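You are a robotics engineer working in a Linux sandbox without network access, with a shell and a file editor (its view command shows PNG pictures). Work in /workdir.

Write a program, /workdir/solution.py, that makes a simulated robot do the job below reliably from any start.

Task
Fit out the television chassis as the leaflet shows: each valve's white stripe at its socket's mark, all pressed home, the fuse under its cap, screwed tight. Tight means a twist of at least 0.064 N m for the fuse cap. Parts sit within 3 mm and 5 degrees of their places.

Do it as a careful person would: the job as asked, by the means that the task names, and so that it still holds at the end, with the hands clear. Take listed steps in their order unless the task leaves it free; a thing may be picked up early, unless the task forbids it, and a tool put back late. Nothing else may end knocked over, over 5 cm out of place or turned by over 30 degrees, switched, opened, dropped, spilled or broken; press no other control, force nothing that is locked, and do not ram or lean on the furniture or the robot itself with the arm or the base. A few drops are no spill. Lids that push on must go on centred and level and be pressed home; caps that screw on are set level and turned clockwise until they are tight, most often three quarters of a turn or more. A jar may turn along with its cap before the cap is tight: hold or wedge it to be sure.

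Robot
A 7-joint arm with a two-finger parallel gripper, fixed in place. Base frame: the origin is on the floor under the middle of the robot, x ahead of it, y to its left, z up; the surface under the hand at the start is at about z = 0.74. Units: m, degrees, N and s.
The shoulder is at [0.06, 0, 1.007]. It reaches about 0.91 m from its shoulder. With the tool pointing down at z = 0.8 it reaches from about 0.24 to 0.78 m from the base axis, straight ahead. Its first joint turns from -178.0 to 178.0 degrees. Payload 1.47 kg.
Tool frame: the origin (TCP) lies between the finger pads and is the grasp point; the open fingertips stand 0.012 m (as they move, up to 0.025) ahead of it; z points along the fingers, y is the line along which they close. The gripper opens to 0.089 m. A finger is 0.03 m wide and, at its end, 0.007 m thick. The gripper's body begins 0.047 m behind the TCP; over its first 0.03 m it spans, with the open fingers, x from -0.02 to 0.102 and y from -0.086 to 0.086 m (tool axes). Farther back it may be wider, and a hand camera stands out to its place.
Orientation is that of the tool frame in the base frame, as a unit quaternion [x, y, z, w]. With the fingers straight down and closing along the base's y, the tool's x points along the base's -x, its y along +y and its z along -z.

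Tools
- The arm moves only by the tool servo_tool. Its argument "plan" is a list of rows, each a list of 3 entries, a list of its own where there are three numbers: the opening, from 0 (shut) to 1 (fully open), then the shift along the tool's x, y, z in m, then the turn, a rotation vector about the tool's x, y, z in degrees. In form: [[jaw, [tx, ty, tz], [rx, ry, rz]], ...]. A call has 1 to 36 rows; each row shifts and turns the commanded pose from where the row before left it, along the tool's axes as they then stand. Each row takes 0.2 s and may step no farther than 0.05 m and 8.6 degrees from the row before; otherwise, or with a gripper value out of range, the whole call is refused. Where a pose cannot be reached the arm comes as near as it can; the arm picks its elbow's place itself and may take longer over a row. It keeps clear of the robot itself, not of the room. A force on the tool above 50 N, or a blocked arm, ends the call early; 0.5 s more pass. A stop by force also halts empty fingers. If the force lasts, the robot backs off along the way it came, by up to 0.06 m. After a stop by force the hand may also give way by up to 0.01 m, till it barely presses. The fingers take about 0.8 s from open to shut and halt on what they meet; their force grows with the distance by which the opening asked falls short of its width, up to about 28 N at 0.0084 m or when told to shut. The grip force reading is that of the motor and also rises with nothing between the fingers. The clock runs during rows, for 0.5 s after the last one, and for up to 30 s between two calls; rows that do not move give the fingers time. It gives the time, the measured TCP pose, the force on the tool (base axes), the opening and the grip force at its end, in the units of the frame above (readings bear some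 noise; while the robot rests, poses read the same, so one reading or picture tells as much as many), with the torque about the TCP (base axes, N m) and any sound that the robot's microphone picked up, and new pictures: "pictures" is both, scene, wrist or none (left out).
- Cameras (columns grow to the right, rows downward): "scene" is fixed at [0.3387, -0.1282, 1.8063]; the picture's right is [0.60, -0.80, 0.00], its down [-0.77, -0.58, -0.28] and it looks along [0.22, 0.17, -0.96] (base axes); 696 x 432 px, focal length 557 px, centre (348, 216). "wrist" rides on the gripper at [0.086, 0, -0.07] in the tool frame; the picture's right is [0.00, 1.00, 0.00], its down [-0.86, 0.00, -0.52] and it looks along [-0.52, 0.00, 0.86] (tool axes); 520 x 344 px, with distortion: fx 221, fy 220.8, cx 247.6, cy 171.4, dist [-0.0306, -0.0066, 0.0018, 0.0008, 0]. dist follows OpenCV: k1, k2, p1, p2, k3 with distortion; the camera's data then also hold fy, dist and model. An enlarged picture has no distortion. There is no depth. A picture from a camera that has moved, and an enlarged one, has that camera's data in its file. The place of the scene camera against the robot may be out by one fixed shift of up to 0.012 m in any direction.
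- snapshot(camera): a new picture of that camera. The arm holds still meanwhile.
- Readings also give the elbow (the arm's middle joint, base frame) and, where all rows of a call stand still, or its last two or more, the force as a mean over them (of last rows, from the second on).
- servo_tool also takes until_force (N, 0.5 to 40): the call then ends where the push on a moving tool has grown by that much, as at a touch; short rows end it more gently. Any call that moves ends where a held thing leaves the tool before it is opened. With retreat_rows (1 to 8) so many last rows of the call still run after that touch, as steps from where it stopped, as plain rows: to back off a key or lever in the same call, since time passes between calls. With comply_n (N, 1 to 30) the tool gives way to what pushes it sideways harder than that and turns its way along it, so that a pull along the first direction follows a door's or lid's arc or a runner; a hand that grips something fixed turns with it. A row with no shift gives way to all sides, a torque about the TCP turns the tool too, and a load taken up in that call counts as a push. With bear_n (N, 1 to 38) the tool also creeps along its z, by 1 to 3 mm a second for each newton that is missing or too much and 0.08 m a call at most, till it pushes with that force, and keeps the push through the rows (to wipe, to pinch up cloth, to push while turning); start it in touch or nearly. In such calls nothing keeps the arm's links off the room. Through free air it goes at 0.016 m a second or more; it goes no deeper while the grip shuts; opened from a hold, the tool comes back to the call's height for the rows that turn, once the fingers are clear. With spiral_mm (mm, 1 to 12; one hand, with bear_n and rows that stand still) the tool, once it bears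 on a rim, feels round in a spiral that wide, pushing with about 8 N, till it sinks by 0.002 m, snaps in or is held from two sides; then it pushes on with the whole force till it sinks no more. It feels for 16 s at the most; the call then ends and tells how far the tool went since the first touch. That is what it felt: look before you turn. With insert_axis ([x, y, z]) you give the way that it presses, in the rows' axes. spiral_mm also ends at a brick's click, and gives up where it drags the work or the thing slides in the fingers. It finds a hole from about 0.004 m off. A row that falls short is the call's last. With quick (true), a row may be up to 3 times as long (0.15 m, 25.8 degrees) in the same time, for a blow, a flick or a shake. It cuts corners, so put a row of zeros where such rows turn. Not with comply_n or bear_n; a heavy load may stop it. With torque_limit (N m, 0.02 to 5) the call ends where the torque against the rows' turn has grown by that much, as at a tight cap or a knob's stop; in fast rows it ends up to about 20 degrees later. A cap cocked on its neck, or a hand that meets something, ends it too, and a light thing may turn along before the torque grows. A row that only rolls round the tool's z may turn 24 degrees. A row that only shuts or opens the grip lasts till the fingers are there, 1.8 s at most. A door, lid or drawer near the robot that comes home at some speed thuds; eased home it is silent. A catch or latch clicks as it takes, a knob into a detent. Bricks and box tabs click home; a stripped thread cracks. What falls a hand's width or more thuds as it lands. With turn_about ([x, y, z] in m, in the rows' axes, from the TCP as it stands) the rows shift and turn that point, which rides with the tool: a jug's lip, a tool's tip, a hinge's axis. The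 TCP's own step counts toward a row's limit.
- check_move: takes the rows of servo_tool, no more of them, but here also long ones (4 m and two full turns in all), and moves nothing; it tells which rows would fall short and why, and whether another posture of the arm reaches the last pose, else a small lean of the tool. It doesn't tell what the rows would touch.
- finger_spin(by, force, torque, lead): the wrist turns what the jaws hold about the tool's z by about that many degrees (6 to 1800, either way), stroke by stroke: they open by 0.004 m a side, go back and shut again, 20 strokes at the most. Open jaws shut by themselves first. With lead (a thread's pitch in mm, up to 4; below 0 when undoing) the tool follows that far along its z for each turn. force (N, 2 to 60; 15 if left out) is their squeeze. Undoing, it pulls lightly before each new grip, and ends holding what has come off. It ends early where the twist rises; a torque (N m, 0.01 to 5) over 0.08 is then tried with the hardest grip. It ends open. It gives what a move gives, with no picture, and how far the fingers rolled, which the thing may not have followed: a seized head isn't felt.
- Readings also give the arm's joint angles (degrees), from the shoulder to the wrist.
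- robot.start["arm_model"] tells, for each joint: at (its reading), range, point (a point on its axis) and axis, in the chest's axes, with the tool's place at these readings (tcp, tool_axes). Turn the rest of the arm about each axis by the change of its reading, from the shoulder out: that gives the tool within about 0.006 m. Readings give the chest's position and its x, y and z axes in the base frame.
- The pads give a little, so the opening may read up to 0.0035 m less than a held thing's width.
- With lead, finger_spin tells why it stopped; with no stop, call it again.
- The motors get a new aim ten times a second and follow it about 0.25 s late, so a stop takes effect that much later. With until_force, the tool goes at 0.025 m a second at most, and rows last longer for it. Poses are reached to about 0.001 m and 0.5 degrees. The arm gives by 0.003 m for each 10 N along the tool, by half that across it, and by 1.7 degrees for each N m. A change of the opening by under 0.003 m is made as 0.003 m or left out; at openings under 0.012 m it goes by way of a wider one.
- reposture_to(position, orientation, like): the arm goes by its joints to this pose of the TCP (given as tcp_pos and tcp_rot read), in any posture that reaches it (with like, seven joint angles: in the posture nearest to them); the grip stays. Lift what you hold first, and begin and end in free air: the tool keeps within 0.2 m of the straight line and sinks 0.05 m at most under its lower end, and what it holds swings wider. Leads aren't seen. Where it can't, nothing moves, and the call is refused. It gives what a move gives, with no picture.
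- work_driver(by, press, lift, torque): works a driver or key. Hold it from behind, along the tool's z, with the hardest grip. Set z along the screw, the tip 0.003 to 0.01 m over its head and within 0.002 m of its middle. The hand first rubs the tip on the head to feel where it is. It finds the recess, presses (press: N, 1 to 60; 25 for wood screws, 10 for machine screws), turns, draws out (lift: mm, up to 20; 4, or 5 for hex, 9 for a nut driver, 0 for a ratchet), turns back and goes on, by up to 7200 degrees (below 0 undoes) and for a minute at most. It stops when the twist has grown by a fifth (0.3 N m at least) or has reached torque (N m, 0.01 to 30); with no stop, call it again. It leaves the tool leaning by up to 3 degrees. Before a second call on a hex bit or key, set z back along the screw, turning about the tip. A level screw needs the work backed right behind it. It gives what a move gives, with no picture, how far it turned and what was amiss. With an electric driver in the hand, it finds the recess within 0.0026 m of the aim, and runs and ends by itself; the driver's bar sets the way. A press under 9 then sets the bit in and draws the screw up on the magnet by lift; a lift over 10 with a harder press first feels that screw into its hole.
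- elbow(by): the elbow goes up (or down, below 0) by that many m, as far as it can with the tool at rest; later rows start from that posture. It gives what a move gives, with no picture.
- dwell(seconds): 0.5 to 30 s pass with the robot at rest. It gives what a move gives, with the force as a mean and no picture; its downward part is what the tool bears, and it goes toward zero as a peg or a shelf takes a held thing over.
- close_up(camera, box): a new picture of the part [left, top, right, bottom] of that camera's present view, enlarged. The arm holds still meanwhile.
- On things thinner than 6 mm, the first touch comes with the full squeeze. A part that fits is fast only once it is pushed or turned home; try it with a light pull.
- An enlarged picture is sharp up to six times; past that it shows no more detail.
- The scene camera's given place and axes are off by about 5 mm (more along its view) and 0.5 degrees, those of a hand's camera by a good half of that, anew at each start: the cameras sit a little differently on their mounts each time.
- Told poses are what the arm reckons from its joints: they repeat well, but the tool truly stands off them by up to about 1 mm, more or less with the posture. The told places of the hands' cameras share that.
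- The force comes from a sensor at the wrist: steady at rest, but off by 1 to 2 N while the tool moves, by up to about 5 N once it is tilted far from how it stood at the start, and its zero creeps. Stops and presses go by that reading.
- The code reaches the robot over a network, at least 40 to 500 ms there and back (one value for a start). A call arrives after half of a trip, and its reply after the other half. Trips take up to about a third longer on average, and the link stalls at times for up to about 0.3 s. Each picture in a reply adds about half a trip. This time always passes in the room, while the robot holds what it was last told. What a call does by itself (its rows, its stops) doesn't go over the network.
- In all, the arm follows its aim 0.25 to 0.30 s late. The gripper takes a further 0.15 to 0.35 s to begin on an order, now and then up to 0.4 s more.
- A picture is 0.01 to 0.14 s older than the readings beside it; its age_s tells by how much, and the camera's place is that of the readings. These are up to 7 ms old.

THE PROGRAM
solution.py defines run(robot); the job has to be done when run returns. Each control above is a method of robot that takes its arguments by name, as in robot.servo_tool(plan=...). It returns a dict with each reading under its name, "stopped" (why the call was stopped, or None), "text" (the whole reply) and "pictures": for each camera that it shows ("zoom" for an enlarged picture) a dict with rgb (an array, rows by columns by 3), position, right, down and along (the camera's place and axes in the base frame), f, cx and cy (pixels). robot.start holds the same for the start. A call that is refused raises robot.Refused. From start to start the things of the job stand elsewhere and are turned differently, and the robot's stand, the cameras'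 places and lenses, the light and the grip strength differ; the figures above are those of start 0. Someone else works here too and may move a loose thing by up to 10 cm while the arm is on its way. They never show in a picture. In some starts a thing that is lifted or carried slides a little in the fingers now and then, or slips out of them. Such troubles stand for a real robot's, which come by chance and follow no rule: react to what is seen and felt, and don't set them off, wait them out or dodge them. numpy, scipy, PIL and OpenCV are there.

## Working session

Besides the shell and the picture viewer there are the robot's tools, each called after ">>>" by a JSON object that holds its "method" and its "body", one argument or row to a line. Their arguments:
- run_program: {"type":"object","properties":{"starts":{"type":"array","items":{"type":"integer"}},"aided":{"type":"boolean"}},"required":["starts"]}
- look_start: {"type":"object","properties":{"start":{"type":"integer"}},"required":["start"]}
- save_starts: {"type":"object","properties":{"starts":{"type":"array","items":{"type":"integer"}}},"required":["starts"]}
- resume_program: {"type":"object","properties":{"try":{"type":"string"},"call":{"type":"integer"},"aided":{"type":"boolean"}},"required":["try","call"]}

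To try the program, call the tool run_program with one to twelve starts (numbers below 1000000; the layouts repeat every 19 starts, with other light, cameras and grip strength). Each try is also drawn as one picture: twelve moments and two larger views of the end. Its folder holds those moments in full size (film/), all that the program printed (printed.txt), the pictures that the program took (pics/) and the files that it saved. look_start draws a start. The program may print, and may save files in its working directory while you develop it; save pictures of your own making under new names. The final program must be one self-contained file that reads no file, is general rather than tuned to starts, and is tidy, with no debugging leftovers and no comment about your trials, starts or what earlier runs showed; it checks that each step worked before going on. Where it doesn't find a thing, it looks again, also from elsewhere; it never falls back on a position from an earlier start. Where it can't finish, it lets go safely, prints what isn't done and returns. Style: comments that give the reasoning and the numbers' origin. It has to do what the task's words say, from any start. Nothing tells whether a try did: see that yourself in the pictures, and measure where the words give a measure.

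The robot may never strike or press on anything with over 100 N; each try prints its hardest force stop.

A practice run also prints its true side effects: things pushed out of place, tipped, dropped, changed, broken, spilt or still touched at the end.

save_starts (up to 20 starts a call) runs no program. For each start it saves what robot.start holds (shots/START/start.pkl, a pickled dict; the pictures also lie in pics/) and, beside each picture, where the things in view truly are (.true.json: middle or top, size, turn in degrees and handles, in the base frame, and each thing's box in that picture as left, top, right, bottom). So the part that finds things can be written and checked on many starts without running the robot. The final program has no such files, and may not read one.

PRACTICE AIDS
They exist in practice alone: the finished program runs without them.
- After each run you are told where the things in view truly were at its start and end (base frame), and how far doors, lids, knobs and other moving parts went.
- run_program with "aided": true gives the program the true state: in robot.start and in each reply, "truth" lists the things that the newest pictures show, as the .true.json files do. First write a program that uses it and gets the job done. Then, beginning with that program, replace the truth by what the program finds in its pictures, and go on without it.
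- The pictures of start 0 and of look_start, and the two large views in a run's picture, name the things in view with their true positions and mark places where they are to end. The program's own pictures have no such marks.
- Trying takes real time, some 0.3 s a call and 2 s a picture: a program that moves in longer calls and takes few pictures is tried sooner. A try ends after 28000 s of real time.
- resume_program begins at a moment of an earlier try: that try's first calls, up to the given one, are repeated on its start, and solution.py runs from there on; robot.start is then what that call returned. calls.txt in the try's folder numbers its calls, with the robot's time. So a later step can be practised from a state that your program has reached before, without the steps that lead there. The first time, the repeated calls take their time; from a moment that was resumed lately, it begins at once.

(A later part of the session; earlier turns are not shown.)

```bash
cd /workdir; ls; wc -l src/*.py; cat build.sh; cat src/10_head.py src/20_model.py
```

```text
build.sh
dev
pics
runs
shots
solution.py
src
src_v1
start0
   194 src/10_head.py
   328 src/20_model.py
   320 src/30_vision.py
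   381 src/40_bench.py
   195 src/50_space.py
   390 src/60_plan.py
   166 src/70_arm.py
   164 src/75_scout.py
   337 src/80_job.py
  2475 total
#!/bin/sh
# dev/sol.py = the plain program; solution.py = with the development trace unless "final" is given
cd /workdir; cat src/*.py > dev/sol.py
if [ "$1" = final ]; then cp dev/sol.py solution.py; else cat dev/sol.py dev/trace.py > solution.py; fi
"""Fit out the television chassis in the order of its leaflet.

The program keeps a model of the bench: every fixture and part is a rigid shape with a pose.
Poses come from the wrist camera alone, by fitting the shapes' edges to several pictures.
Grasps and paths are checked against that model. Each part is looked at, picked up, looked at
in the hand, pressed home by force readings, and looked at again. A part that cannot go
straight to its place is first set down in a better pose.

Lengths are in metres and angles in degrees, except in the shape tables, which are in mm.
"""
import collections
import copy
import functools
import itertools

import cv2
import numpy as np
from scipy.ndimage import binary_dilation
from scipy.spatial.transform import Rotation

MM = 1e-3
X, Y, Z = np.eye(3)


class Trouble(Exception):
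    """A step did not work. The caller lets go safely, looks again and tries anew."""


# ---------------------------------------------------------------------------------------------
# Geometry
# ---------------------------------------------------------------------------------------------

def norm(v):
    return np.linalg.norm(v, axis=-1)


def unit(v):
    v = np.asarray(v, float)
    return v / np.maximum(norm(v), 1e-12)[..., None]


def dot(a, b):
    return np.einsum("...i,...i->...", a, b)


def cross(a, b):
    """Like np.cross, but several times faster on small arrays."""
    a, b = np.asarray(a), np.asarray(b)
    return a[..., [1, 2, 0]] * b[..., [2, 0, 1]] - a[..., [2, 0, 1]] * b[..., [1, 2, 0]]


def rotation(vector):
    """Rotation matrices of rotation vectors (radians)."""
    vector = np.asarray(vector, float)
    return Rotation.from_rotvec(vector.reshape(-1, 3)).as_matrix().reshape(vector.shape + (3,))


def rotation_vector(R):
    return Rotation.from_matrix(R.reshape(-1, 3, 3)).as_rotvec().reshape(R.shape[:-1])


def turn(axis, degrees):
    return rotation(np.radians(degrees)[..., None] * axis)


def swing(a, b):
    """The shortest rotation that takes the direction a to b."""
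    return rotation(unit(cross(a, b)) * np.radians(angle(a, b))[..., None])


def angle(a, b):
    return np.degrees(np.arccos(np.clip(dot(unit(a), unit(b)), -1, 1)))


def azimuth(v):
    return np.degrees(np.arctan2(v[..., 1], v[..., 0]))


def heading(degrees):
    return turn(Z, degrees)[..., 0]


def wrap(degrees):
    return (degrees + 180) % 360 - 180


def grid(*axes):
    """All combinations of the values, one to a row."""
    return np.stack(np.meshgrid(*axes, indexing="ij"), -1).reshape(-1, len(axes))


def pose(R, p):
    """4 x 4 poses from rotations and positions; batches broadcast."""
    R, p = np.asarray(R), np.asarray(p)
    T = np.zeros(np.broadcast_shapes(R.shape[:-2], p.shape[:-1]) + (4, 4))
    T[..., :3, :3], T[..., :3, 3], T[..., 3, 3] = R, p, 1
    return T


def shift(p):
    return pose(np.eye(3), p)


def inverse(T):
    R = np.swapaxes(T[..., :3, :3], -1, -2)
    return pose(R, -(R @ T[..., :3, 3:])[..., 0])


def apply(T, points):
    """Points (n, 3) under poses (..., 4, 4), giving (..., n, 3)."""
    return np.atleast_2d(points) @ np.swapaxes(T[..., :3, :3], -1, -2) + T[..., None, :3, 3]


def nudge(T, move, spin, about):
    """The pose T turned by the rotation vector spin about a point, then moved."""
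    R = rotation(spin)
    return pose(R, about + move - R @ about) @ T


class Solids:
    """A set of boxes and cylinders; each is a pose, three half sizes and a flag for round."""

    def __init__(self, poses, half, round_):
        self.poses = np.reshape(poses, (-1, 4, 4))
        self.half = np.reshape(half, (-1, 3))
        self.round = np.asarray(round_, bool)

    @staticmethod
    def join(sets):
        return Solids(*(np.concatenate(column) for column in
                        zip(*((s.poses, s.half, s.round) for s in sets))))

    def placed(self, T):
        return Solids(T @ self.poses, self.half, self.round)

    def only(self, keep):
        return Solids(self.poses[keep], self.half[keep], self.round[keep])

    def outlines(self):
        """Sixteen points round each solid, whose hull encloses it."""
        octagon = heading(np.arange(22.5, 360, 45)) * 1.08
        ring = np.where(self.round[:, None, None], octagon, np.sign(octagon))
        return apply(self.poses, np.concatenate([ring - Z, ring + Z], 1) * self.half[:, None])

    def skin(self, spacing):
        """Points all over the surfaces."""
        found = []
        for T, half, round_ in zip(self.poses, self.half, self.round):
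            cube = grid(*(np.linspace(-1, 1, int(2 * h / spacing) + 2) for h in half))
            cube = cube[np.abs(cube).max(1) == 1]
            if round_:
                cube[:, :2] = unit(cube[:, :2]) * np.abs(cube[:, :2]).max(1, keepdims=True)
            found.append(apply(T, cube * half))
        return np.concatenate(found)

    def distances(self, points):
        """Signed distance of each point (n, 3) from each solid, as (solids, n)."""
        local = np.abs(apply(inverse(self.poses), points))
        over = local - self.half[:, None]
        over[self.round, :, :2] = (np.hypot(local[self.round, :, 0], local[self.round, :, 1])
                                   - self.half[self.round, :1])[..., None] * [1, 0] - [0, 1]
        outside = np.maximum(over, 0)
        deepest = np.maximum(np.maximum(over[..., 0], over[..., 1]), over[..., 2])
        return np.sqrt(dot(outside, outside)) + np.minimum(deepest, 0)

    def near(self, points, radius):
        return self.only(self.distances(points).min(1) < radius)

    def hide(self, points, eye, own=False):
        """Which points a solid hides from the eye. Solids are shrunk by 1 mm so that they do
        not hide their own faces. A shape's own solids only enclose it, so one that holds the
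        point is looked through."""
        if not len(points) or not len(self.half):
            return np.zeros(len(points), bool)
        half = np.maximum(self.half - MM, 0.2 * MM)[:, None]
        back = inverse(self.poses)
        start = apply(back, points)
        ray = apply(back, eye) - start + 1e-12
        ends = (-half - start) / ray, (half - start) / ray
        enter, leave = np.minimum(*ends).max(-1), np.maximum(*ends).min(-1)
        a, b = dot(ray[..., :2], ray[..., :2]), dot(ray[..., :2], start[..., :2])
        c = dot(start[..., :2], start[..., :2]) - half[..., 0] ** 2
        root = np.sqrt(np.maximum(b * b - a * c, 0))
        enter = np.where(self.round[:, None], np.maximum(enter, (-b - root) / a), enter)
        leave = np.where(self.round[:, None], np.minimum(leave, (-b + root) / a), leave)
        return ((0 < (enter if own else leave)) & (enter < leave) & (enter < 1)).any(0)

    def top(self, points, floor, inset=0.0):
        """Height of the highest upright solid over each point, or floor where there is none."""
        local = np.abs(apply(inverse(self.poses), points))
        over = (local[..., :2] <= self.half[:, None, :2] - inset).all(-1)
        return np.where(over, (self.poses[:, 2, 3] + self.half[:, 2])[:, None], floor).max(0)


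# ---------------------------------------------------------------------------------------------
# The kit: colours and shapes
# ---------------------------------------------------------------------------------------------

# Mean and spread of log(red / green), log(blue / green) and log brightness, measured in
# pictures against the chassis's grey and the light nearby, so that cast and shadows drop out.
# Shiny surfaces have several rows, as they mirror lamp, room or mat.
COLOURS = (
    ("table", (0.06, -0.075, 0.05), (0.022, 0.022, 0.15)),
    ("mat", (-0.29, -0.11, -0.65), (0.04, 0.03, 0.25)),
    ("wood", (0.20, -0.22, -0.03), (0.04, 0.05, 0.18)),
    ("chassis", (0.0, 0.0, 0.08), (0.012, 0.015, 0.15)),
    ("metal", (0.0, 0.095, 0.50), (0.025, 0.022, 0.30)),
    ("metal", (0.03, 0.075, 0.12), (0.028, 0.04, 0.18)),
    ("metal", (-0.07, 0.01, -0.35), (0.06, 0.04, 0.20)),
    ("mirror", (0.0, 0.09, -0.46), (0.025, 0.07, 0.20)),
    ("mirror", (-0.03, 0.11, -0.05), (0.02, 0.028, 0.36)),
    ("glass", (0.0, 0.07, -0.69), (0.028, 0.046, 0.37)),
    ("glass", (0.02, -0.04, -0.52), (0.03, 0.05, 0.36)),
    ("black", (0.02, 0.08, -0.85), (0.03, 0.04, 0.35)),
    ("brown", (0.45, -0.22, -0.57), (0.08, 0.11, 0.30)),
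    ("red", (1.0, 0.02, -0.55), (0.18, 0.05, 0.25)),
    ("blue", (-0.29, 0.62, -0.33), (0.07, 0.08, 0.20)),
    ("cream", (0.07, -0.14, 0.33), (0.02, 0.025, 0.20)),
    ("gold", (0.23, -0.52, -0.12), (0.05, 0.09, 0.30)),
    ("white", (0.03, 0.02, 0.35), (0.025, 0.025, 0.20)),
)
COLOUR_NAMES = list(dict.fromkeys(row[0] for row in COLOURS))
GROUNDS = 4  # the first four colours are what parts lie on


class Shape:
    """A rigid shape as the camera and the planner need it. Built in mm, kept in m.

    edges:  point, tangent, the normals of the two faces that meet there, and whether the edge
            is sharp (seen whenever one face is) or smooth (seen only as part of the outline)
    paint:  point, normal, area and colour of patches of the surface
    solids: boxes and cylinders that enclose it
    """
    FACETS = 32  # round things as 32-gons are true to 0.1 mm

    def __init__(self, spacing=4):
        self.spacing = spacing
        self.edges, self.paint = np.zeros((0, 13)), np.zeros((0, 8))
        self.solids = Solids([], [], [])

    def add_edges(self, points, tangent, face, other_face, sharp):
        columns = np.broadcast_arrays(points * MM, tangent, face, other_face)
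        rows = np.concatenate(columns, -1).reshape(-1, 12)
        self.edges = np.r_[self.edges, np.c_[rows, np.full(len(rows), sharp)]]

    def add_paint(self, points, normal, area, colour):
        rows = np.concatenate(np.broadcast_arrays(points * MM, normal), -1).reshape(-1, 6)
        extra = [area / len(rows), COLOUR_NAMES.index(colour)]
        self.paint = np.r_[self.paint, np.c_[rows, np.tile(extra, (len(rows), 1))]]

    def between(self, a, b, spacing):
        count = max(1, round(float(norm(np.subtract(b, a))) / spacing))
        return np.linspace(a, b, 2 * count + 1)[1::2]

    def solid(self, low, high, round_=False):
        low, high = np.array(low) * MM, np.array(high) * MM
        self.solids = Solids.join([self.solids,
                                   Solids(shift((low + high) / 2), abs(high - low) / 2, [round_])])
        return self

    def rod(self, radius, bottom, top, at=(0, 0)):
        return self.solid((at[0] - radius, at[1] - radius, bottom),
                          (at[0] + radius, at[1] + radius, top), True)

    def lathe(self, *profile, at=(0, 0)):
        """A surface of revolution. The profile runs outward and upward; each entry is radius,
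        height, whether that ring is sharp, and the colour from there to the next ring."""
        def revolve(r, z, count, phase=0.0):
            return heading((np.arange(count) + phase) * 360 / count) * r + z * Z

        centre = np.array([*at, 0])
        rings = np.array([entry[:2] for entry in profile], float)
        slopes = unit(np.diff(rings, axis=0))
        normals = np.c_[slopes[:, 1], -slopes[:, 0]]
        for k, (r, z, sharp, colour) in enumerate(profile):
            count = int(np.clip(2 * np.pi * r / 2.5, 12, self.FACETS))
            if r > 0 and sharp is not None:
                sides = normals[max(k - 1, 0)], normals[min(k, len(normals) - 1)]
                self.add_edges(centre + revolve(r, z, count), cross(Z, revolve(1, 0, count)),
                               revolve(*sides[0], count), revolve(*sides[1], count), sharp)
            if k == len(normals):
                break
            length = norm(rings[k + 1] - rings[k])
            if abs(slopes[k, 1]) > 0.3 and length > 2.5:
                for r, z in self.between(rings[k], rings[k + 1], self.spacing):
                    self.add_edges(centre + revolve(r, z, self.FACETS),
                                   revolve(*slopes[k], self.FACETS),
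                                   revolve(*normals[k], self.FACETS, -0.5),
                                   revolve(*normals[k], self.FACETS, 0.5), False)
            if colour:
                bands = self.between(rings[k], rings[k + 1], 2 * self.spacing)
                for n, (r, z) in enumerate(bands):
                    count = 10 if r > 6 else 5
                    self.add_paint(centre + revolve(r, z, count, n / 2),
                                   revolve(*normals[k], count, n / 2),
                                   2 * np.pi * r * length / len(bands), colour)
        return self

    def ring(self, radius, height, at=(0, 0)):
        """A circle drawn on a face that looks up."""
        return self.lathe((radius, height, True, None), (0, height, None, None), at=at)

    def label(self, low, high, height):
        """A rectangle drawn on a face that looks up."""
        corners = [np.array([x, y, height]) for x, y in
                   (low, (high[0], low[1]), high, (low[0], high[1]))]
        for a, b in zip(corners, corners[1:] + corners[:1]):
            self.add_edges(self.between(a, b, 2), unit(b - a), Z, Z, True)
        return self

    def box(self, low, high, colour=None, bevel=0.0, sharp=True):
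        """A box; the outline of a bevelled one lies a little inside its corners."""
        centre, half = np.add(low, high) / 2, np.subtract(high, low) / 2
        for along, u, v in ((X, Y, Z), (Y, Z, X), (Z, X, Y)):
            for a, b in itertools.product((u, -u), (v, -v)):
                middle, reach = centre + (a + b) * (half - 0.2 * bevel), along * (half - bevel)
                self.add_edges(self.between(middle - reach, middle + reach, self.spacing),
                               along, a, b, sharp)
            spots = [self.between(-w * half, w * half, 2 * self.spacing) for w in (u, v)]
            for face in (along, -along) if colour else ():
                self.add_paint(centre + face * half + spots[0][:, None] + spots[1], face,
                               4 * (u @ half) * (v @ half), colour)
        return self.solid(low, high)


def valve(base, radius, shoulder, top):
    """A valve; height 0 is the underside of its base, below which the spigot reaches 12 mm."""
    glass = [(13.5, 21, None, "glass"), (radius, 28, False, "glass")] if radius > 15 else \
        [(radius, 21, None, "glass")]
    return (Shape()
            .lathe((0, 0, None, None), (14.3, 0, True, base), (14.3, 20, True, None),
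                   (13.5, 21, None, None))
            .lathe(*glass, (radius - 0.2, shoulder, False, "mirror"),
                   (0.82 * radius, top - 3.4, False, "mirror"),
                   (0.4 * radius, top, False, "mirror"), (0, top, None, None))
            .rod(4, -12, 0).rod(14.5, 0, 21).rod(radius, 25 if radius > 15 else 21, top - 3)
            .rod(0.8 * radius, top - 3, top))


def cup(colour, radius, height, chamfer, bore, hole=0):
    """A cap or can, open below, perhaps with a hole in its top."""
    return (Shape(min(4, height / 6))
            .lathe((0, 0, None, None), (bore, 0, True, colour), (radius, 0, True, colour),
                   (radius, height - chamfer, False, colour),
                   (radius - chamfer, height, True, colour), (hole, height, True, None))
            .rod(radius, 0, height))


def selector():
    shape = Shape(3).box((-7, -14, 0), (7, 14, 20), "blue", 2, False)
    for pin in ((0, -8), (0, 8)):
        shape.rod(2, -10, 0, pin).lathe((0, -10, None, None), (1.2, -10, False, None),
                                        (2, -8.8, False, "gold"), (2, 0, None, None), at=pin)
    return shape


class Clamp:
    """A way for the pads to close on a part: along the y of a frame in it, to that width. They
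    may touch it on lines at these x of the frame, from z = low to high. pitches are the angles
    about that y from which the tool may come."""

    def __init__(self, width, low, high, lines=(0,), frame=np.eye(4), pitches=None):
        self.width, self.frame = width * MM, frame
        self.contacts = grid(lines, [0], np.arange(low, high)) * MM
        self.step = 2.5 * MM if high - low < 35 else 5 * MM
        self.pitches = pitches or np.arange(-180, 180, 3 * self.step / MM)


def endwise(height):
    """The frame of a clamp that closes on a part's ends, which lie round that height."""
    return pose(turn(X, 90), height * MM * Z)


class Kind:
    """A kind of part.

    clamps:  ways to hold it, the usual one first
    mouth:   how far above its pressed place it would land on the rim of its seat
    snaps:   whether it is a push fit, which is heard to snap in at 14 to 20 N
    loose:   how far above its pressed place it stands by itself
    ring:    radius and height of a circle that shows on one end only, if colours do not tell
    """

    def __init__(self, name, shape, count, clamps, mouth, snaps=True, loose=0.0, ring=None):
        self.name, self.shape, self.count, self.clamps = name, shape, count, clamps
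        self.mouth, self.snaps, self.loose = mouth * MM, snaps, loose * MM
        self.ring = ring and Shape().lathe(
            *[(ring[0], ring[1], True, None), (0, ring[1], None, None)] if ring[1] else
            [(0, 0, None, None), (ring[0], 0, True, None)])
        solids, self.width = shape.solids, clamps[0].width
        self.bottom = (solids.poses[:, 2, 3] - solids.half[:, 2]).min()
        self.top = (solids.poses[:, 2, 3] + solids.half[:, 2]).max()
        self.middle = (self.bottom + self.top) / 2 * Z
        self.size = np.hypot((self.top - self.bottom) / 2, solids.half[:, :2].max())
        self.small = self.size < 0.025


# Sizes are measured in close-ups, heights of seats by touch.
SPIGOT = Clamp(8, -12, -1)
TALL = Kind("tall valve", valve("brown", 14.5, 68, 77), 2, [Clamp(29, 2, 68), SPIGOT], 12)
SHORT = Kind("short valve", valve("black", 13.5, 46, 55), 4, [Clamp(28.5, 2, 46), SPIGOT], 12)
FAT = Kind("fat valve", valve("red", 19, 68, 77.5).rod(4, 77, 86).lathe(
    (4, 78, None, "white"), (4, 85, False, "white"), (3.2, 86, True, "white"),
    (0, 86, None, None)), 1, [Clamp(38, 28, 68), SPIGOT], 12)
CAN = Kind("screening can", cup("metal", 18.7, 73, 1.6, 18, hole=7.8), 4,
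           [Clamp(38, 2, 71), Clamp(73, -6, 12, frame=endwise(36.5), pitches=[0])], 11.5,
           ring=(7.8, 73))
TOP_CAP = Kind("top cap", cup("white", 9, 16, 1.2, 5.2), 1, [Clamp(18, 0, 15)], 9.3,
               loose=3, ring=(5.2, 0))
FUSE_CAP = Kind("fuse cap", cup("red", 10.9, 22, 0.7, 8.2), 1, [Clamp(22, 0, 21)], 8,
                snaps=False, loose=3.5, ring=(8.2, 0))
KNOB = Kind("knob", Shape(3).lathe(
    (0, 0, None, None), (3.5, 0, True, "cream"), (15, 0, True, "cream"),
    (15, 16, False, "cream"), (14.2, 17, True, "cream"), (7, 19.5, True, "gold"),
    (0, 19.5, None, None)).rod(15, 0, 17).rod(10, 17, 19), 2, [Clamp(30, 0, 16)], 14,
    loose=1.5, ring=(7, 19.5))
FUSE = Kind("fuse", Shape(2).lathe(
    (0, 0, None, "white"), (3.15, 0, True, None), (3.15, 6, None, "white"), (3.15, 26, None, None),
    (3.15, 32, True, "white"), (0, 32, None, None)).rod(3.15, 0, 32), 1, [Clamp(6.3, 0, 32)], 22,
    snaps=False, loose=8)
SELECTOR = Kind("voltage selector", selector(), 1, [
    Clamp(28, 1.5, 19, lines=(-4, 0, 4)), Clamp(30, -8, 9, frame=endwise(5)),
    Clamp(14, 1.5, 19, lines=(-9, 0, 9), frame=pose(turn(Z, 90), 0 * Z))], 9.7, loose=5)
VALVES = (TALL, FAT, SHORT)
KINDS = (*VALVES, CAN, TOP_CAP, FUSE_CAP, KNOB, FUSE, SELECTOR)

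# The chassis's frame: the middle of its top, x toward the back row, so that the marks lie
# toward -x of their sockets. Seats are (x, y, height of the seated part's underside).
SEATS = {
    TALL: [(66, -145, 12), (66, -79, 12)],
    FAT: [(66, 7, 12)],
    SHORT: [(-2, y, 12) for y in (-145, -79, -11, 57)],
    CAN: [(-2, y, 0.5) for y in (-145, -79, -11, 57)],
    TOP_CAP: [(66, 7, 88.9)],
    SELECTOR: [(-66, 57, 11)],
    FUSE: [(-55, 132, 1)],
    FUSE_CAP: [(-55, 132, 15.3)],
    KNOB: [(-66, -138, 3.5), (-66, -63, 3.5)],
}
CHASSIS_HEIGHT, MAT_HEIGHT, WOOD_HEIGHT = 37 * MM, 8 * MM, 14 * MM
RACK_HOLES = grid((-95, -31, 33, 97), (-35, 35), [0])
RACK_LEDGES = grid((-63, 1, 65), (-45, 45), [0])  # free flat places near an edge
CHASSIS_LEDGES = [(-76, -100, 0), (-76, -20, 0), (-76, 10, 0), (-76, 97, 0), (-35, -150, 0)]
FUSE_HOLES = grid((-31, 31), [0], [-14])  # the block has one; which end is not known beforehand


def chassis_shape():
    shape = Shape(15).box((-95, -167, -37), (95, 167, 0), bevel=2.5, sharp=False)
    shape.box((35, 82, 0), (75, 157, 57.5)).solid((20, 97, 0), (90, 142, 50))  # transformer
    shape.spacing = 4
    for kind, colour in ((TALL, "brown"), (FAT, "red"), (SHORT, "black")):
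        for x, y, _ in SEATS[kind]:
            shape.rod(16, 0, 12, (x, y)).lathe(
                (16.1, 0, True, colour), (16.1, 11, False, None), (15, 12, None, colour),
                (5.5, 12, None, None), at=(x, y))
            shape.label((x - 15, y - 1.7), (x - 10.6, y + 1.7), 12.2)
            shape.label((x - 27.5, y - 1.6), (x - 19.4, y + 1.6), 0.2)
    x, y, _ = SEATS[SELECTOR][0]
    shape.box((x - 11, y - 18, 0), (x + 11, y + 18, 11))
    shape.ring(2.3, 11, (x, y - 8)).ring(2.3, 11, (x, y + 8))
    at = SEATS[FUSE][0][:2]
    shape.rod(11, 0, 17, at).rod(7.3, 17, 23, at).ring(3.55, 20.8, at).lathe(
        (11, 0, True, "black"), (11, 15.8, False, "black"), (7.3, 15.8, None, None), at=at)
    for x, y, _ in SEATS[KNOB]:
        shape.rod(8, 0, 3, (x, y)).rod(3, 3, 17, (x, y)).lathe(
            (3, 4, None, None), (3, 14, None, None), at=(x, y))
    for x, y in grid((-88, -40, 32), (-158, -110, -45, 25, 85)):
        shape.add_paint(np.array([x, y, 0]), Z, 800, "chassis")
    return shape


def rack_shape():
    shape = Shape(10).box((-125, -65, -14), (125, 65, 0))
    for hole in RACK_HOLES:
        shape.ring(10.25, 0, hole[:2])
    return shape


CHASSIS, RACK = chassis_shape(), rack_shape()
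MAT = Shape(20).box((-135, -365, -8), (135, 365, 0))
BLOCK = Shape(6).box((-50, -23, -14), (50, 23, 0))
TABLE = Shape().solid((-450, -1200, -100), (800, 1200, 0))
# The leaflet is an A3 board on a wedge. Its frame: the middle of its lower edge, x up the board.
LEAFLET = Shape(15).box((0, -210, -3), (300, 210, 0)).solid((0, -210, -250), (300, 210, 0))
LEAFLET_SLOPE = 60
LEAFLET_CORNERS = np.array([(x, y, z) for x, z in ((0, 0), (300, 0), (95, -165))
                            for y in (-212, 212)]) * MM


class Body:
    """A shape at a pose. For a part, kind is set, and seat once it has been put there."""

    def __init__(self, shape, T, kind=None):
        self.shape, self.T, self.kind = shape, T, kind
        self.seat, self.rating, self.keyed = None, 0, False

    @property
    def axis(self):
        return self.T[:3, 2]

    @property
    def middle(self):
        return apply(self.T, self.kind.middle if self.kind else np.zeros(3))[0]

    @property
    def solids(self):
        return self.shape.solids.placed(self.T)

    def flipped(self):
        """The same part with its ends exchanged."""
        centre = np.average(self.shape.paint[:, 2], weights=self.shape.paint[:, 6])
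        return part_at(self.kind, self.T @ pose(turn(Y, 180), 2 * centre * Z))


def part_at(kind, T):
    return Body(kind.shape, T, kind)


def solids_of(bodies):
    return Solids.join([TABLE.solids.only([])] + [body.solids for body in bodies])
```

```bash
cd /workdir; cat src/80_job.py
```

```text
# ---------------------------------------------------------------------------------------------
# The job
# ---------------------------------------------------------------------------------------------

ORDER = TALL, FAT, TOP_CAP, SHORT, CAN, SELECTOR, FUSE, FUSE_CAP, KNOB  # as on the leaflet
# Where to try if a part lands on its seat's rim: along the pads, and across them, where they
# have centred it. Chamfers catch it from 1.1 mm off or more.
RIM_SEARCH = sorted(grid(range(-3, 4), range(-2, 3)) * 1.4 * MM, key=lambda at: norm(at * [2, 3]))[:23]


class Job:
    def __init__(self, robot):
        self.bench = Bench()
        self.arm = Arm(robot, self.bench.optics)
        self.planner = Planner(self.bench, self.arm.kinematics)
        self.scout = Scout(self.arm, self.bench, self.planner)
        self.taken_from = None  # tool pose and posture in which the part in the hand was gripped
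        self.last_place = {}  # for each kind, where one was last handled or missed

    def loose(self, kind):
        return [part for part in self.bench.parts if part.kind is kind and part.seat is None]

    def undone(self):
        done = [(part.kind, part.seat) for part in self.bench.parts]
        return [(kind, seat) for kind in ORDER for seat in range(kind.count)
                if (kind, seat) not in done]

    def open_round(self, part, width, tool):
        """Open the fingers as wide as the room round a grip allows."""
        room = self.planner.room(part)
        plays = (play for play in (18 * MM, 12 * MM)
                 if room.clear(hand_for(width, play), tool[None], Room.SNUG)[0])
        self.arm.grip(min(width + next(plays, PLAY), FULL_OPENING))

    def pick(self, move):
        """Take a part. A last picture from just above shows whether it is still there."""
        arm, bench, part, name = self.arm, self.bench, move.part, move.part.kind.name
        self.scout.withdraw()
        self.open_round(part, move.width, part.T @ move.grip)
        self.scout.hover(part.T @ move.grip, move.pick_joints)
        views, others = [arm.picture(part.middle, part.kind.size + 0.012)], bench.solids(part)
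        seen = fit(part_at(part.kind, part.T), views, others, FINE, UPRIGHT[:2])
        edges = edge_support(seen, views, others)
        if len(edges) > 20 and (edges.mean() < 0.4 or norm(seen.middle - part.middle) > 6 * MM):
            raise Trouble(f"the {name} is not where it was")
        short = arm.approach(part.T @ move.grip)
        if short > 2.5 * MM:
            raise Trouble(f"the fingers met something on the way to the {name}")
        if short:  # the fingertips have grazed the ground
            arm.slide(shift(0.5 * MM * Z) @ arm.tool)
        tool = arm.tool
        arm.grip(0)
        if not arm.holds(move.width):
            if arm.width < 2 * MM:
                bench.doubted.append(part.middle)
            self.open_round(part, move.width, tool)
            raise Trouble(f"the fingers did not close on the {name}")
        bench.parts.remove(part)
        views = [arm.picture(part.middle, part.kind.size + 0.012)]
        seems = self.fit_between_pads(part_at(part.kind, arm.tool @ inverse(move.grip)), views, others)
        arm.load = Load(part, move.width, inverse(move.grip), inverse(arm.tool) @ seems.T)
        self.taken_from = tool, move.pick_joints
        if part.kind is FUSE_CAP and bench.seat_under(part) is not None:  # it went on badly
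            arm.spin(-1440)
            arm.grip(0)
        arm.slide(shift(0.015 * way_in(tool)) @ arm.aim, 0.005)

    def fit_between_pads(self, part, views, others):
        x, y, z = self.arm.tool[:3, :3].T
        free = [np.r_[x, 0 * x], np.r_[z, 0 * z], np.r_[0 * y, y]]
        return fit(part_at(part.kind, part.T), views, others, FINE, free)

    def has_slid(self):
        """Look at the part in the hand, and note its new pose if it has slid between the pads.
        One picture tells little depth, so only two lines are tried: the way its weight pulls
        now, and the way it did when it was lifted."""
        def support(part):
            return edge_support(part, views, nothing).mean()

        arm, load, nothing = self.arm, self.arm.load, solids_of([])
        kind, axes, lifted = load.part.kind, arm.tool[:3, :3], self.taken_from[0]
        before = part_at(kind, arm.tool @ load.seems)
        views = [arm.picture(before.middle, kind.size + 0.012)]
        if len(edge_support(before, views, nothing)) < 20:
            return False
        now = max((fit(part_at(kind, shift(-slide * MM * up) @ before.T), views, nothing, FINE,
                       [np.r_[up, 0 * up]]) for slide in (0, 3, 6, 9)
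                   for up in (way_in(arm.tool), axes @ (way_in(lifted) @ lifted[:3, :3]))), key=support)
        if support(self.fit_between_pads(now, views, nothing)) < 0.3:
            raise Trouble(f"the {kind.name} has swung round in the fingers")
        if support(now) < support(before) + 0.15 or norm(now.middle - before.middle) < 2 * MM:
            return False
        slide = shift((now.middle - before.middle) @ axes)
        arm.load = load._replace(T=slide @ load.T, seems=slide @ load.seems)
        return True

    def locate_chassis(self, views):
        """Follow the chassis if it has been shifted."""
        bench = self.bench
        others = Solids.join([bench.solids(bench.chassis),
                              solids_of([self.arm.held] if self.arm.load else [])])
        seen = max((fit(Body(CHASSIS, bench.chassis.T), views, others, spreads, FLAT)
                    for spreads in (FINE, COARSE + FINE)),
                   key=lambda body: edge_support(body, views, others).mean())
        edges = edge_support(seen, views, others)
        if len(edges) > 60 and edges.mean() > 0.35:
            bench.move_chassis(seen.T)

    def bring(self, move):
        """Carry the part in the hand to just above its target; returns the tool's pose there."""
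        arm, bench, kind = self.arm, self.bench, move.part.kind
        target, rise = move.target, move.aim.slack + 3 * MM
        self.scout.hover(shift(move.aim.slack * Z) @ target @ move.grip, move.place_joints)
        self.has_slid()
        if move.aim.seat is not None:
            on_chassis = inverse(bench.chassis.T) @ target
            self.locate_chassis([arm.picture(target[:3, 3], 0.08)])
            target, rise = bench.chassis.T @ on_chassis, kind.mouth + 3 * MM
        for _ in range(3):
            goal = target @ inverse(arm.load.T)
            short = arm.approach(shift(rise * Z) @ goal)
            if short:
                arm.slide(shift(3 * MM * Z) @ arm.aim)
            if not self.has_slid():
                if short < 5 * MM:
                    return goal
                break
        raise Trouble(f"the {kind.name} does not come down freely")

    def insert(self, kind, goal):
        """Press the part in the hand into its seat, feeling round if it lands on the rim. There
        the pads give by up to 2 mm under a gentle push. A part that is held aslant would swing
        under a firm one, so it is only set in."""
        arm = self.arm
        push = (FIRM if angle(goal[:3, 2], -Z) < STEEP + 1 else GENTLE) if kind.snaps else 3
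        rim = kind.mouth - (3.3 if kind.snaps else 2.2) * MM
        across = unit(goal[:3, 1] * [1, 1, 0])
        for offset in RIM_SEARCH @ np.array([cross(across, Z), across]):
            arm.slide(shift(offset + (kind.mouth + 1.5 * MM) * Z) @ goal)
            try:
                if arm.press(shift(offset) @ goal, push, rim) < rim:
                    return
            except Trouble:
                if arm.snapped:  # the jolt of the snap has stopped the arm
                    return
                raise
            arm.slide(shift(2 * MM * Z) @ arm.aim)
        raise Trouble(f"the {kind.name} does not find its seat")

    def release(self, T):
        """Let go of the part in the hand, which is then taken to be at the pose T."""
        (part, width, *_), self.arm.load = self.arm.load, None
        part.T = T
        self.open_round(part, width, self.arm.tool)
        self.bench.parts.append(part)
        self.last_place[part.kind] = part.middle

    def push_down(self, part, seat):
        """Press a part that has not snapped in home with the shut fingertips."""
        arm, kind = self.arm, part.kind
        tips = pose(turn(Z, np.arange(0, 360, 15)) @ turn(X, 180), (kind.top + fingertip(0)) * Z)
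        tips = self.bench.seat_pose(kind, seat) @ tips
        joints, costs = self.planner.rate(tips, np.zeros(len(tips)), self.planner.room(part),
                                          hand_for(0), np.inf)
        if costs.min() == np.inf:
            raise Trouble(f"no way to press on the {kind.name}")
        goal = tips[costs.argmin()]
        above = shift((part.T[2, 3] - self.bench.seat_pose(kind, seat)[2, 3] + 5 * MM) * Z) @ goal
        arm.grip(0)
        self.scout.hover(above, joints[costs.argmin()])
        if arm.approach(above):
            arm.slide(shift(3 * MM * Z) @ arm.aim)
        arm.press(goal, FIRM if kind.snaps else 3)

    def seat_error(self, part, seat):
        """Look at a part in its seat. Returns how far it is off sideways and upward, its tilt,
        and the angle between a valve's stripe and the mark."""
        bench, kind = self.bench, part.kind
        front = azimuth(-bench.chassis.T[:3, 0])
        views = self.scout.look(part.middle, [toward(front + side, 48) for side in (0, 65, -65)],
                                kind.size + 0.03, part=part)
        self.locate_chassis(views)
        others, home = bench.solids(part), bench.seat_pose(kind, seat)
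        free = UPRIGHT if kind.small else None  # small parts show no tilt of a few degrees
        seen = max((fit(part_at(kind, shift(rise * kind.mouth * Z) @ home), views, others,
                        COARSE[4:], free) for rise in (0, 0.4, 0.8)),
                   key=lambda one: edge_support(one, views, others).mean())
        if edge_support(seen, views, others).mean() < 0.3:
            raise Trouble(f"the {kind.name} is not in its seat")
        part.T, off, turned = seen.T, seen.middle - part_at(kind, home).middle, 0
        if kind in VALVES:
            stripe = find_stripe(part, views, others)
            turned = stripe[0] + azimuth(part.T[:3, 0]) - azimuth(home[:3, 0]) if stripe else 180
        return norm(off[:2]), off[2], angle(seen.axis, Z), abs(wrap(turned))

    def confirm(self, part, seat):
        """Count a part as seated if it is within the 3 mm and 5 degrees asked. A push fit must
        also have been heard to snap in, or else have been pushed firmly twice."""
        kind = part.kind
        for pushes in range(3):
            aside, high, tilt, turned = self.seat_error(part, seat)
            if aside > 3 * MM or max(tilt, turned) > 4:
                break
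            if high < 3 * MM if self.arm.snapped else high < 2 * MM and (pushes == 2 or not kind.snaps):
                part.seat, part.T = seat, self.bench.seat_pose(kind, seat)
                return
            if pushes == 2 or kind is FUSE_CAP:
                break
            self.push_down(part, seat)
        raise Trouble(f"the {kind.name} is not right in its seat")

    def carry_out(self, move):
        arm, part, seat = self.arm, move.part, move.aim.seat
        self.planner.spent += [part.T @ move.grip, move.target @ move.grip]
        self.pick(move)
        goal = self.bring(move)
        T = goal @ arm.load.T
        if seat is None:
            arm.press(goal, LIGHT)
            return self.release(T)
        self.insert(part.kind, goal)
        tight = part.kind is not FUSE_CAP or any(arm.spin(360) for _ in range(8))
        self.release(T)
        if not tight:
            raise Trouble("the fuse cap does not tighten")
        self.confirm(part, seat)

    def recover(self):
        """After a trouble: put back what is still in the hand."""
        arm = self.arm
        arm.read(arm.robot.dwell(seconds=1))
        arm.aim = arm.tool
        if arm.load and arm.width < 2 * MM:
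            self.last_place[arm.load.part.kind], arm.load = arm.held.middle, None
        if arm.load:  # perhaps held by a thinner piece of it now
            arm.load = arm.load._replace(width=round(arm.width + 2 * MM, 3))
            tool, joints = self.taken_from
            try:
                self.scout.hover(tool, joints)
                if not arm.approach(shift(0.012 * Z) @ tool):
                    arm.press(tool, LIGHT)
            except Trouble:
                pass  # it has touched down early, or has gone; either way it is let go here
            self.release(arm.held.T)

    def examine(self, part):
        """The part as a fresh look shows it, a standing valve with its stripe at its -x."""
        self.last_place[part.kind] = part.middle
        found = self.scout.inspect(part)
        if found is None:
            self.scout.search_round(part.middle)
            raise Trouble(f"the {part.kind.name} has gone")
        found.keyed = False
        if found.kind in VALVES and found.axis[2] > 0.999:
            stripe = self.scout.read_stripe(found)
            found.keyed = stripe is not None
            found.T = found.T @ pose(turn(Z, stripe or 0), 0 * Z)
        return found

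    def next_move(self, kind, seat):
        """The next move toward filling a seat: of a part of that kind if any can be gripped,
        else of a neighbour that is in the way, else None. What stands in a seat comes first,
        then what stands or lies near."""
        bench, planner = self.bench, self.planner
        parts = sorted(self.loose(kind), key=lambda part: (
            bench.seat_under(part) is None, planner.reach(part.middle) - part.axis[2]))
        for k, part in enumerate(parts):
            parts[k] = part = self.examine(part)
            move = planner.next_move(part, seat)
            if move.cost < np.inf:
                return move
        for part in parts:
            near = sorted((other for other in bench.parts if other.seat is None),
                          key=lambda other: norm(other.middle - part.middle))
            for other in near[1:4]:
                if (planner.next_move(part, seat, [other]).cost < np.inf
                        and planner.next_move(other).cost < np.inf):
                    move = planner.next_move(self.examine(other))
                    if move.cost < np.inf:
                        return move
        return None

    def shove(self, kind):
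        """Push a part of that kind a little way, so that it may then be gripped."""
        arm = self.arm
        for part in self.loose(kind):
            plan = self.planner.shove(part)
            if plan:
                start, joints, stroke = plan
                self.planner.spent.append(start)
                self.scout.withdraw()
                arm.grip(0)
                self.scout.hover(start, joints)
                if arm.approach(start):
                    arm.slide(shift(MM * Z) @ arm.tool)
                self.bench.doubted.append(part.middle)
                arm.slide(shift(stroke) @ arm.aim, until_force=5)
                part.T = shift(SHOVE * unit(stroke)) @ part.T
                return arm.slide(shift(-5 * MM * unit(stroke)) @ arm.aim)
        self.bench.doubted += [part.middle for part in self.loose(kind)]

    def fill(self, kind, seat):
        """Fill one seat; False if that does not succeed."""
        for _ in range(16):
            try:
                if not self.loose(kind):
                    self.scout.search(kind, self.last_place.get(kind))
                if not self.loose(kind):
                    return False
                move = self.next_move(kind, seat)
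                if move:
                    self.carry_out(move)
                else:
                    self.shove(kind)
            except (Trouble, self.arm.robot.Refused):
                self.recover()
            if (kind, seat) not in self.undone():
                self.planner.spent = []
                return True
        return False

    def run(self):
        try:
            self.scout.survey()
            while self.undone() and self.fill(*self.undone()[0]):
                pass
            self.scout.look(self.bench.chassis.middle, [toward(180, 30)], 0.16, (0.4, 0.45))
        except Trouble as trouble:
            print(trouble)
        for kind in dict.fromkeys(kind for kind, _ in self.undone()):
            print(f"not done: {kind.name}")


def run(robot):
    Job(robot).run()
```

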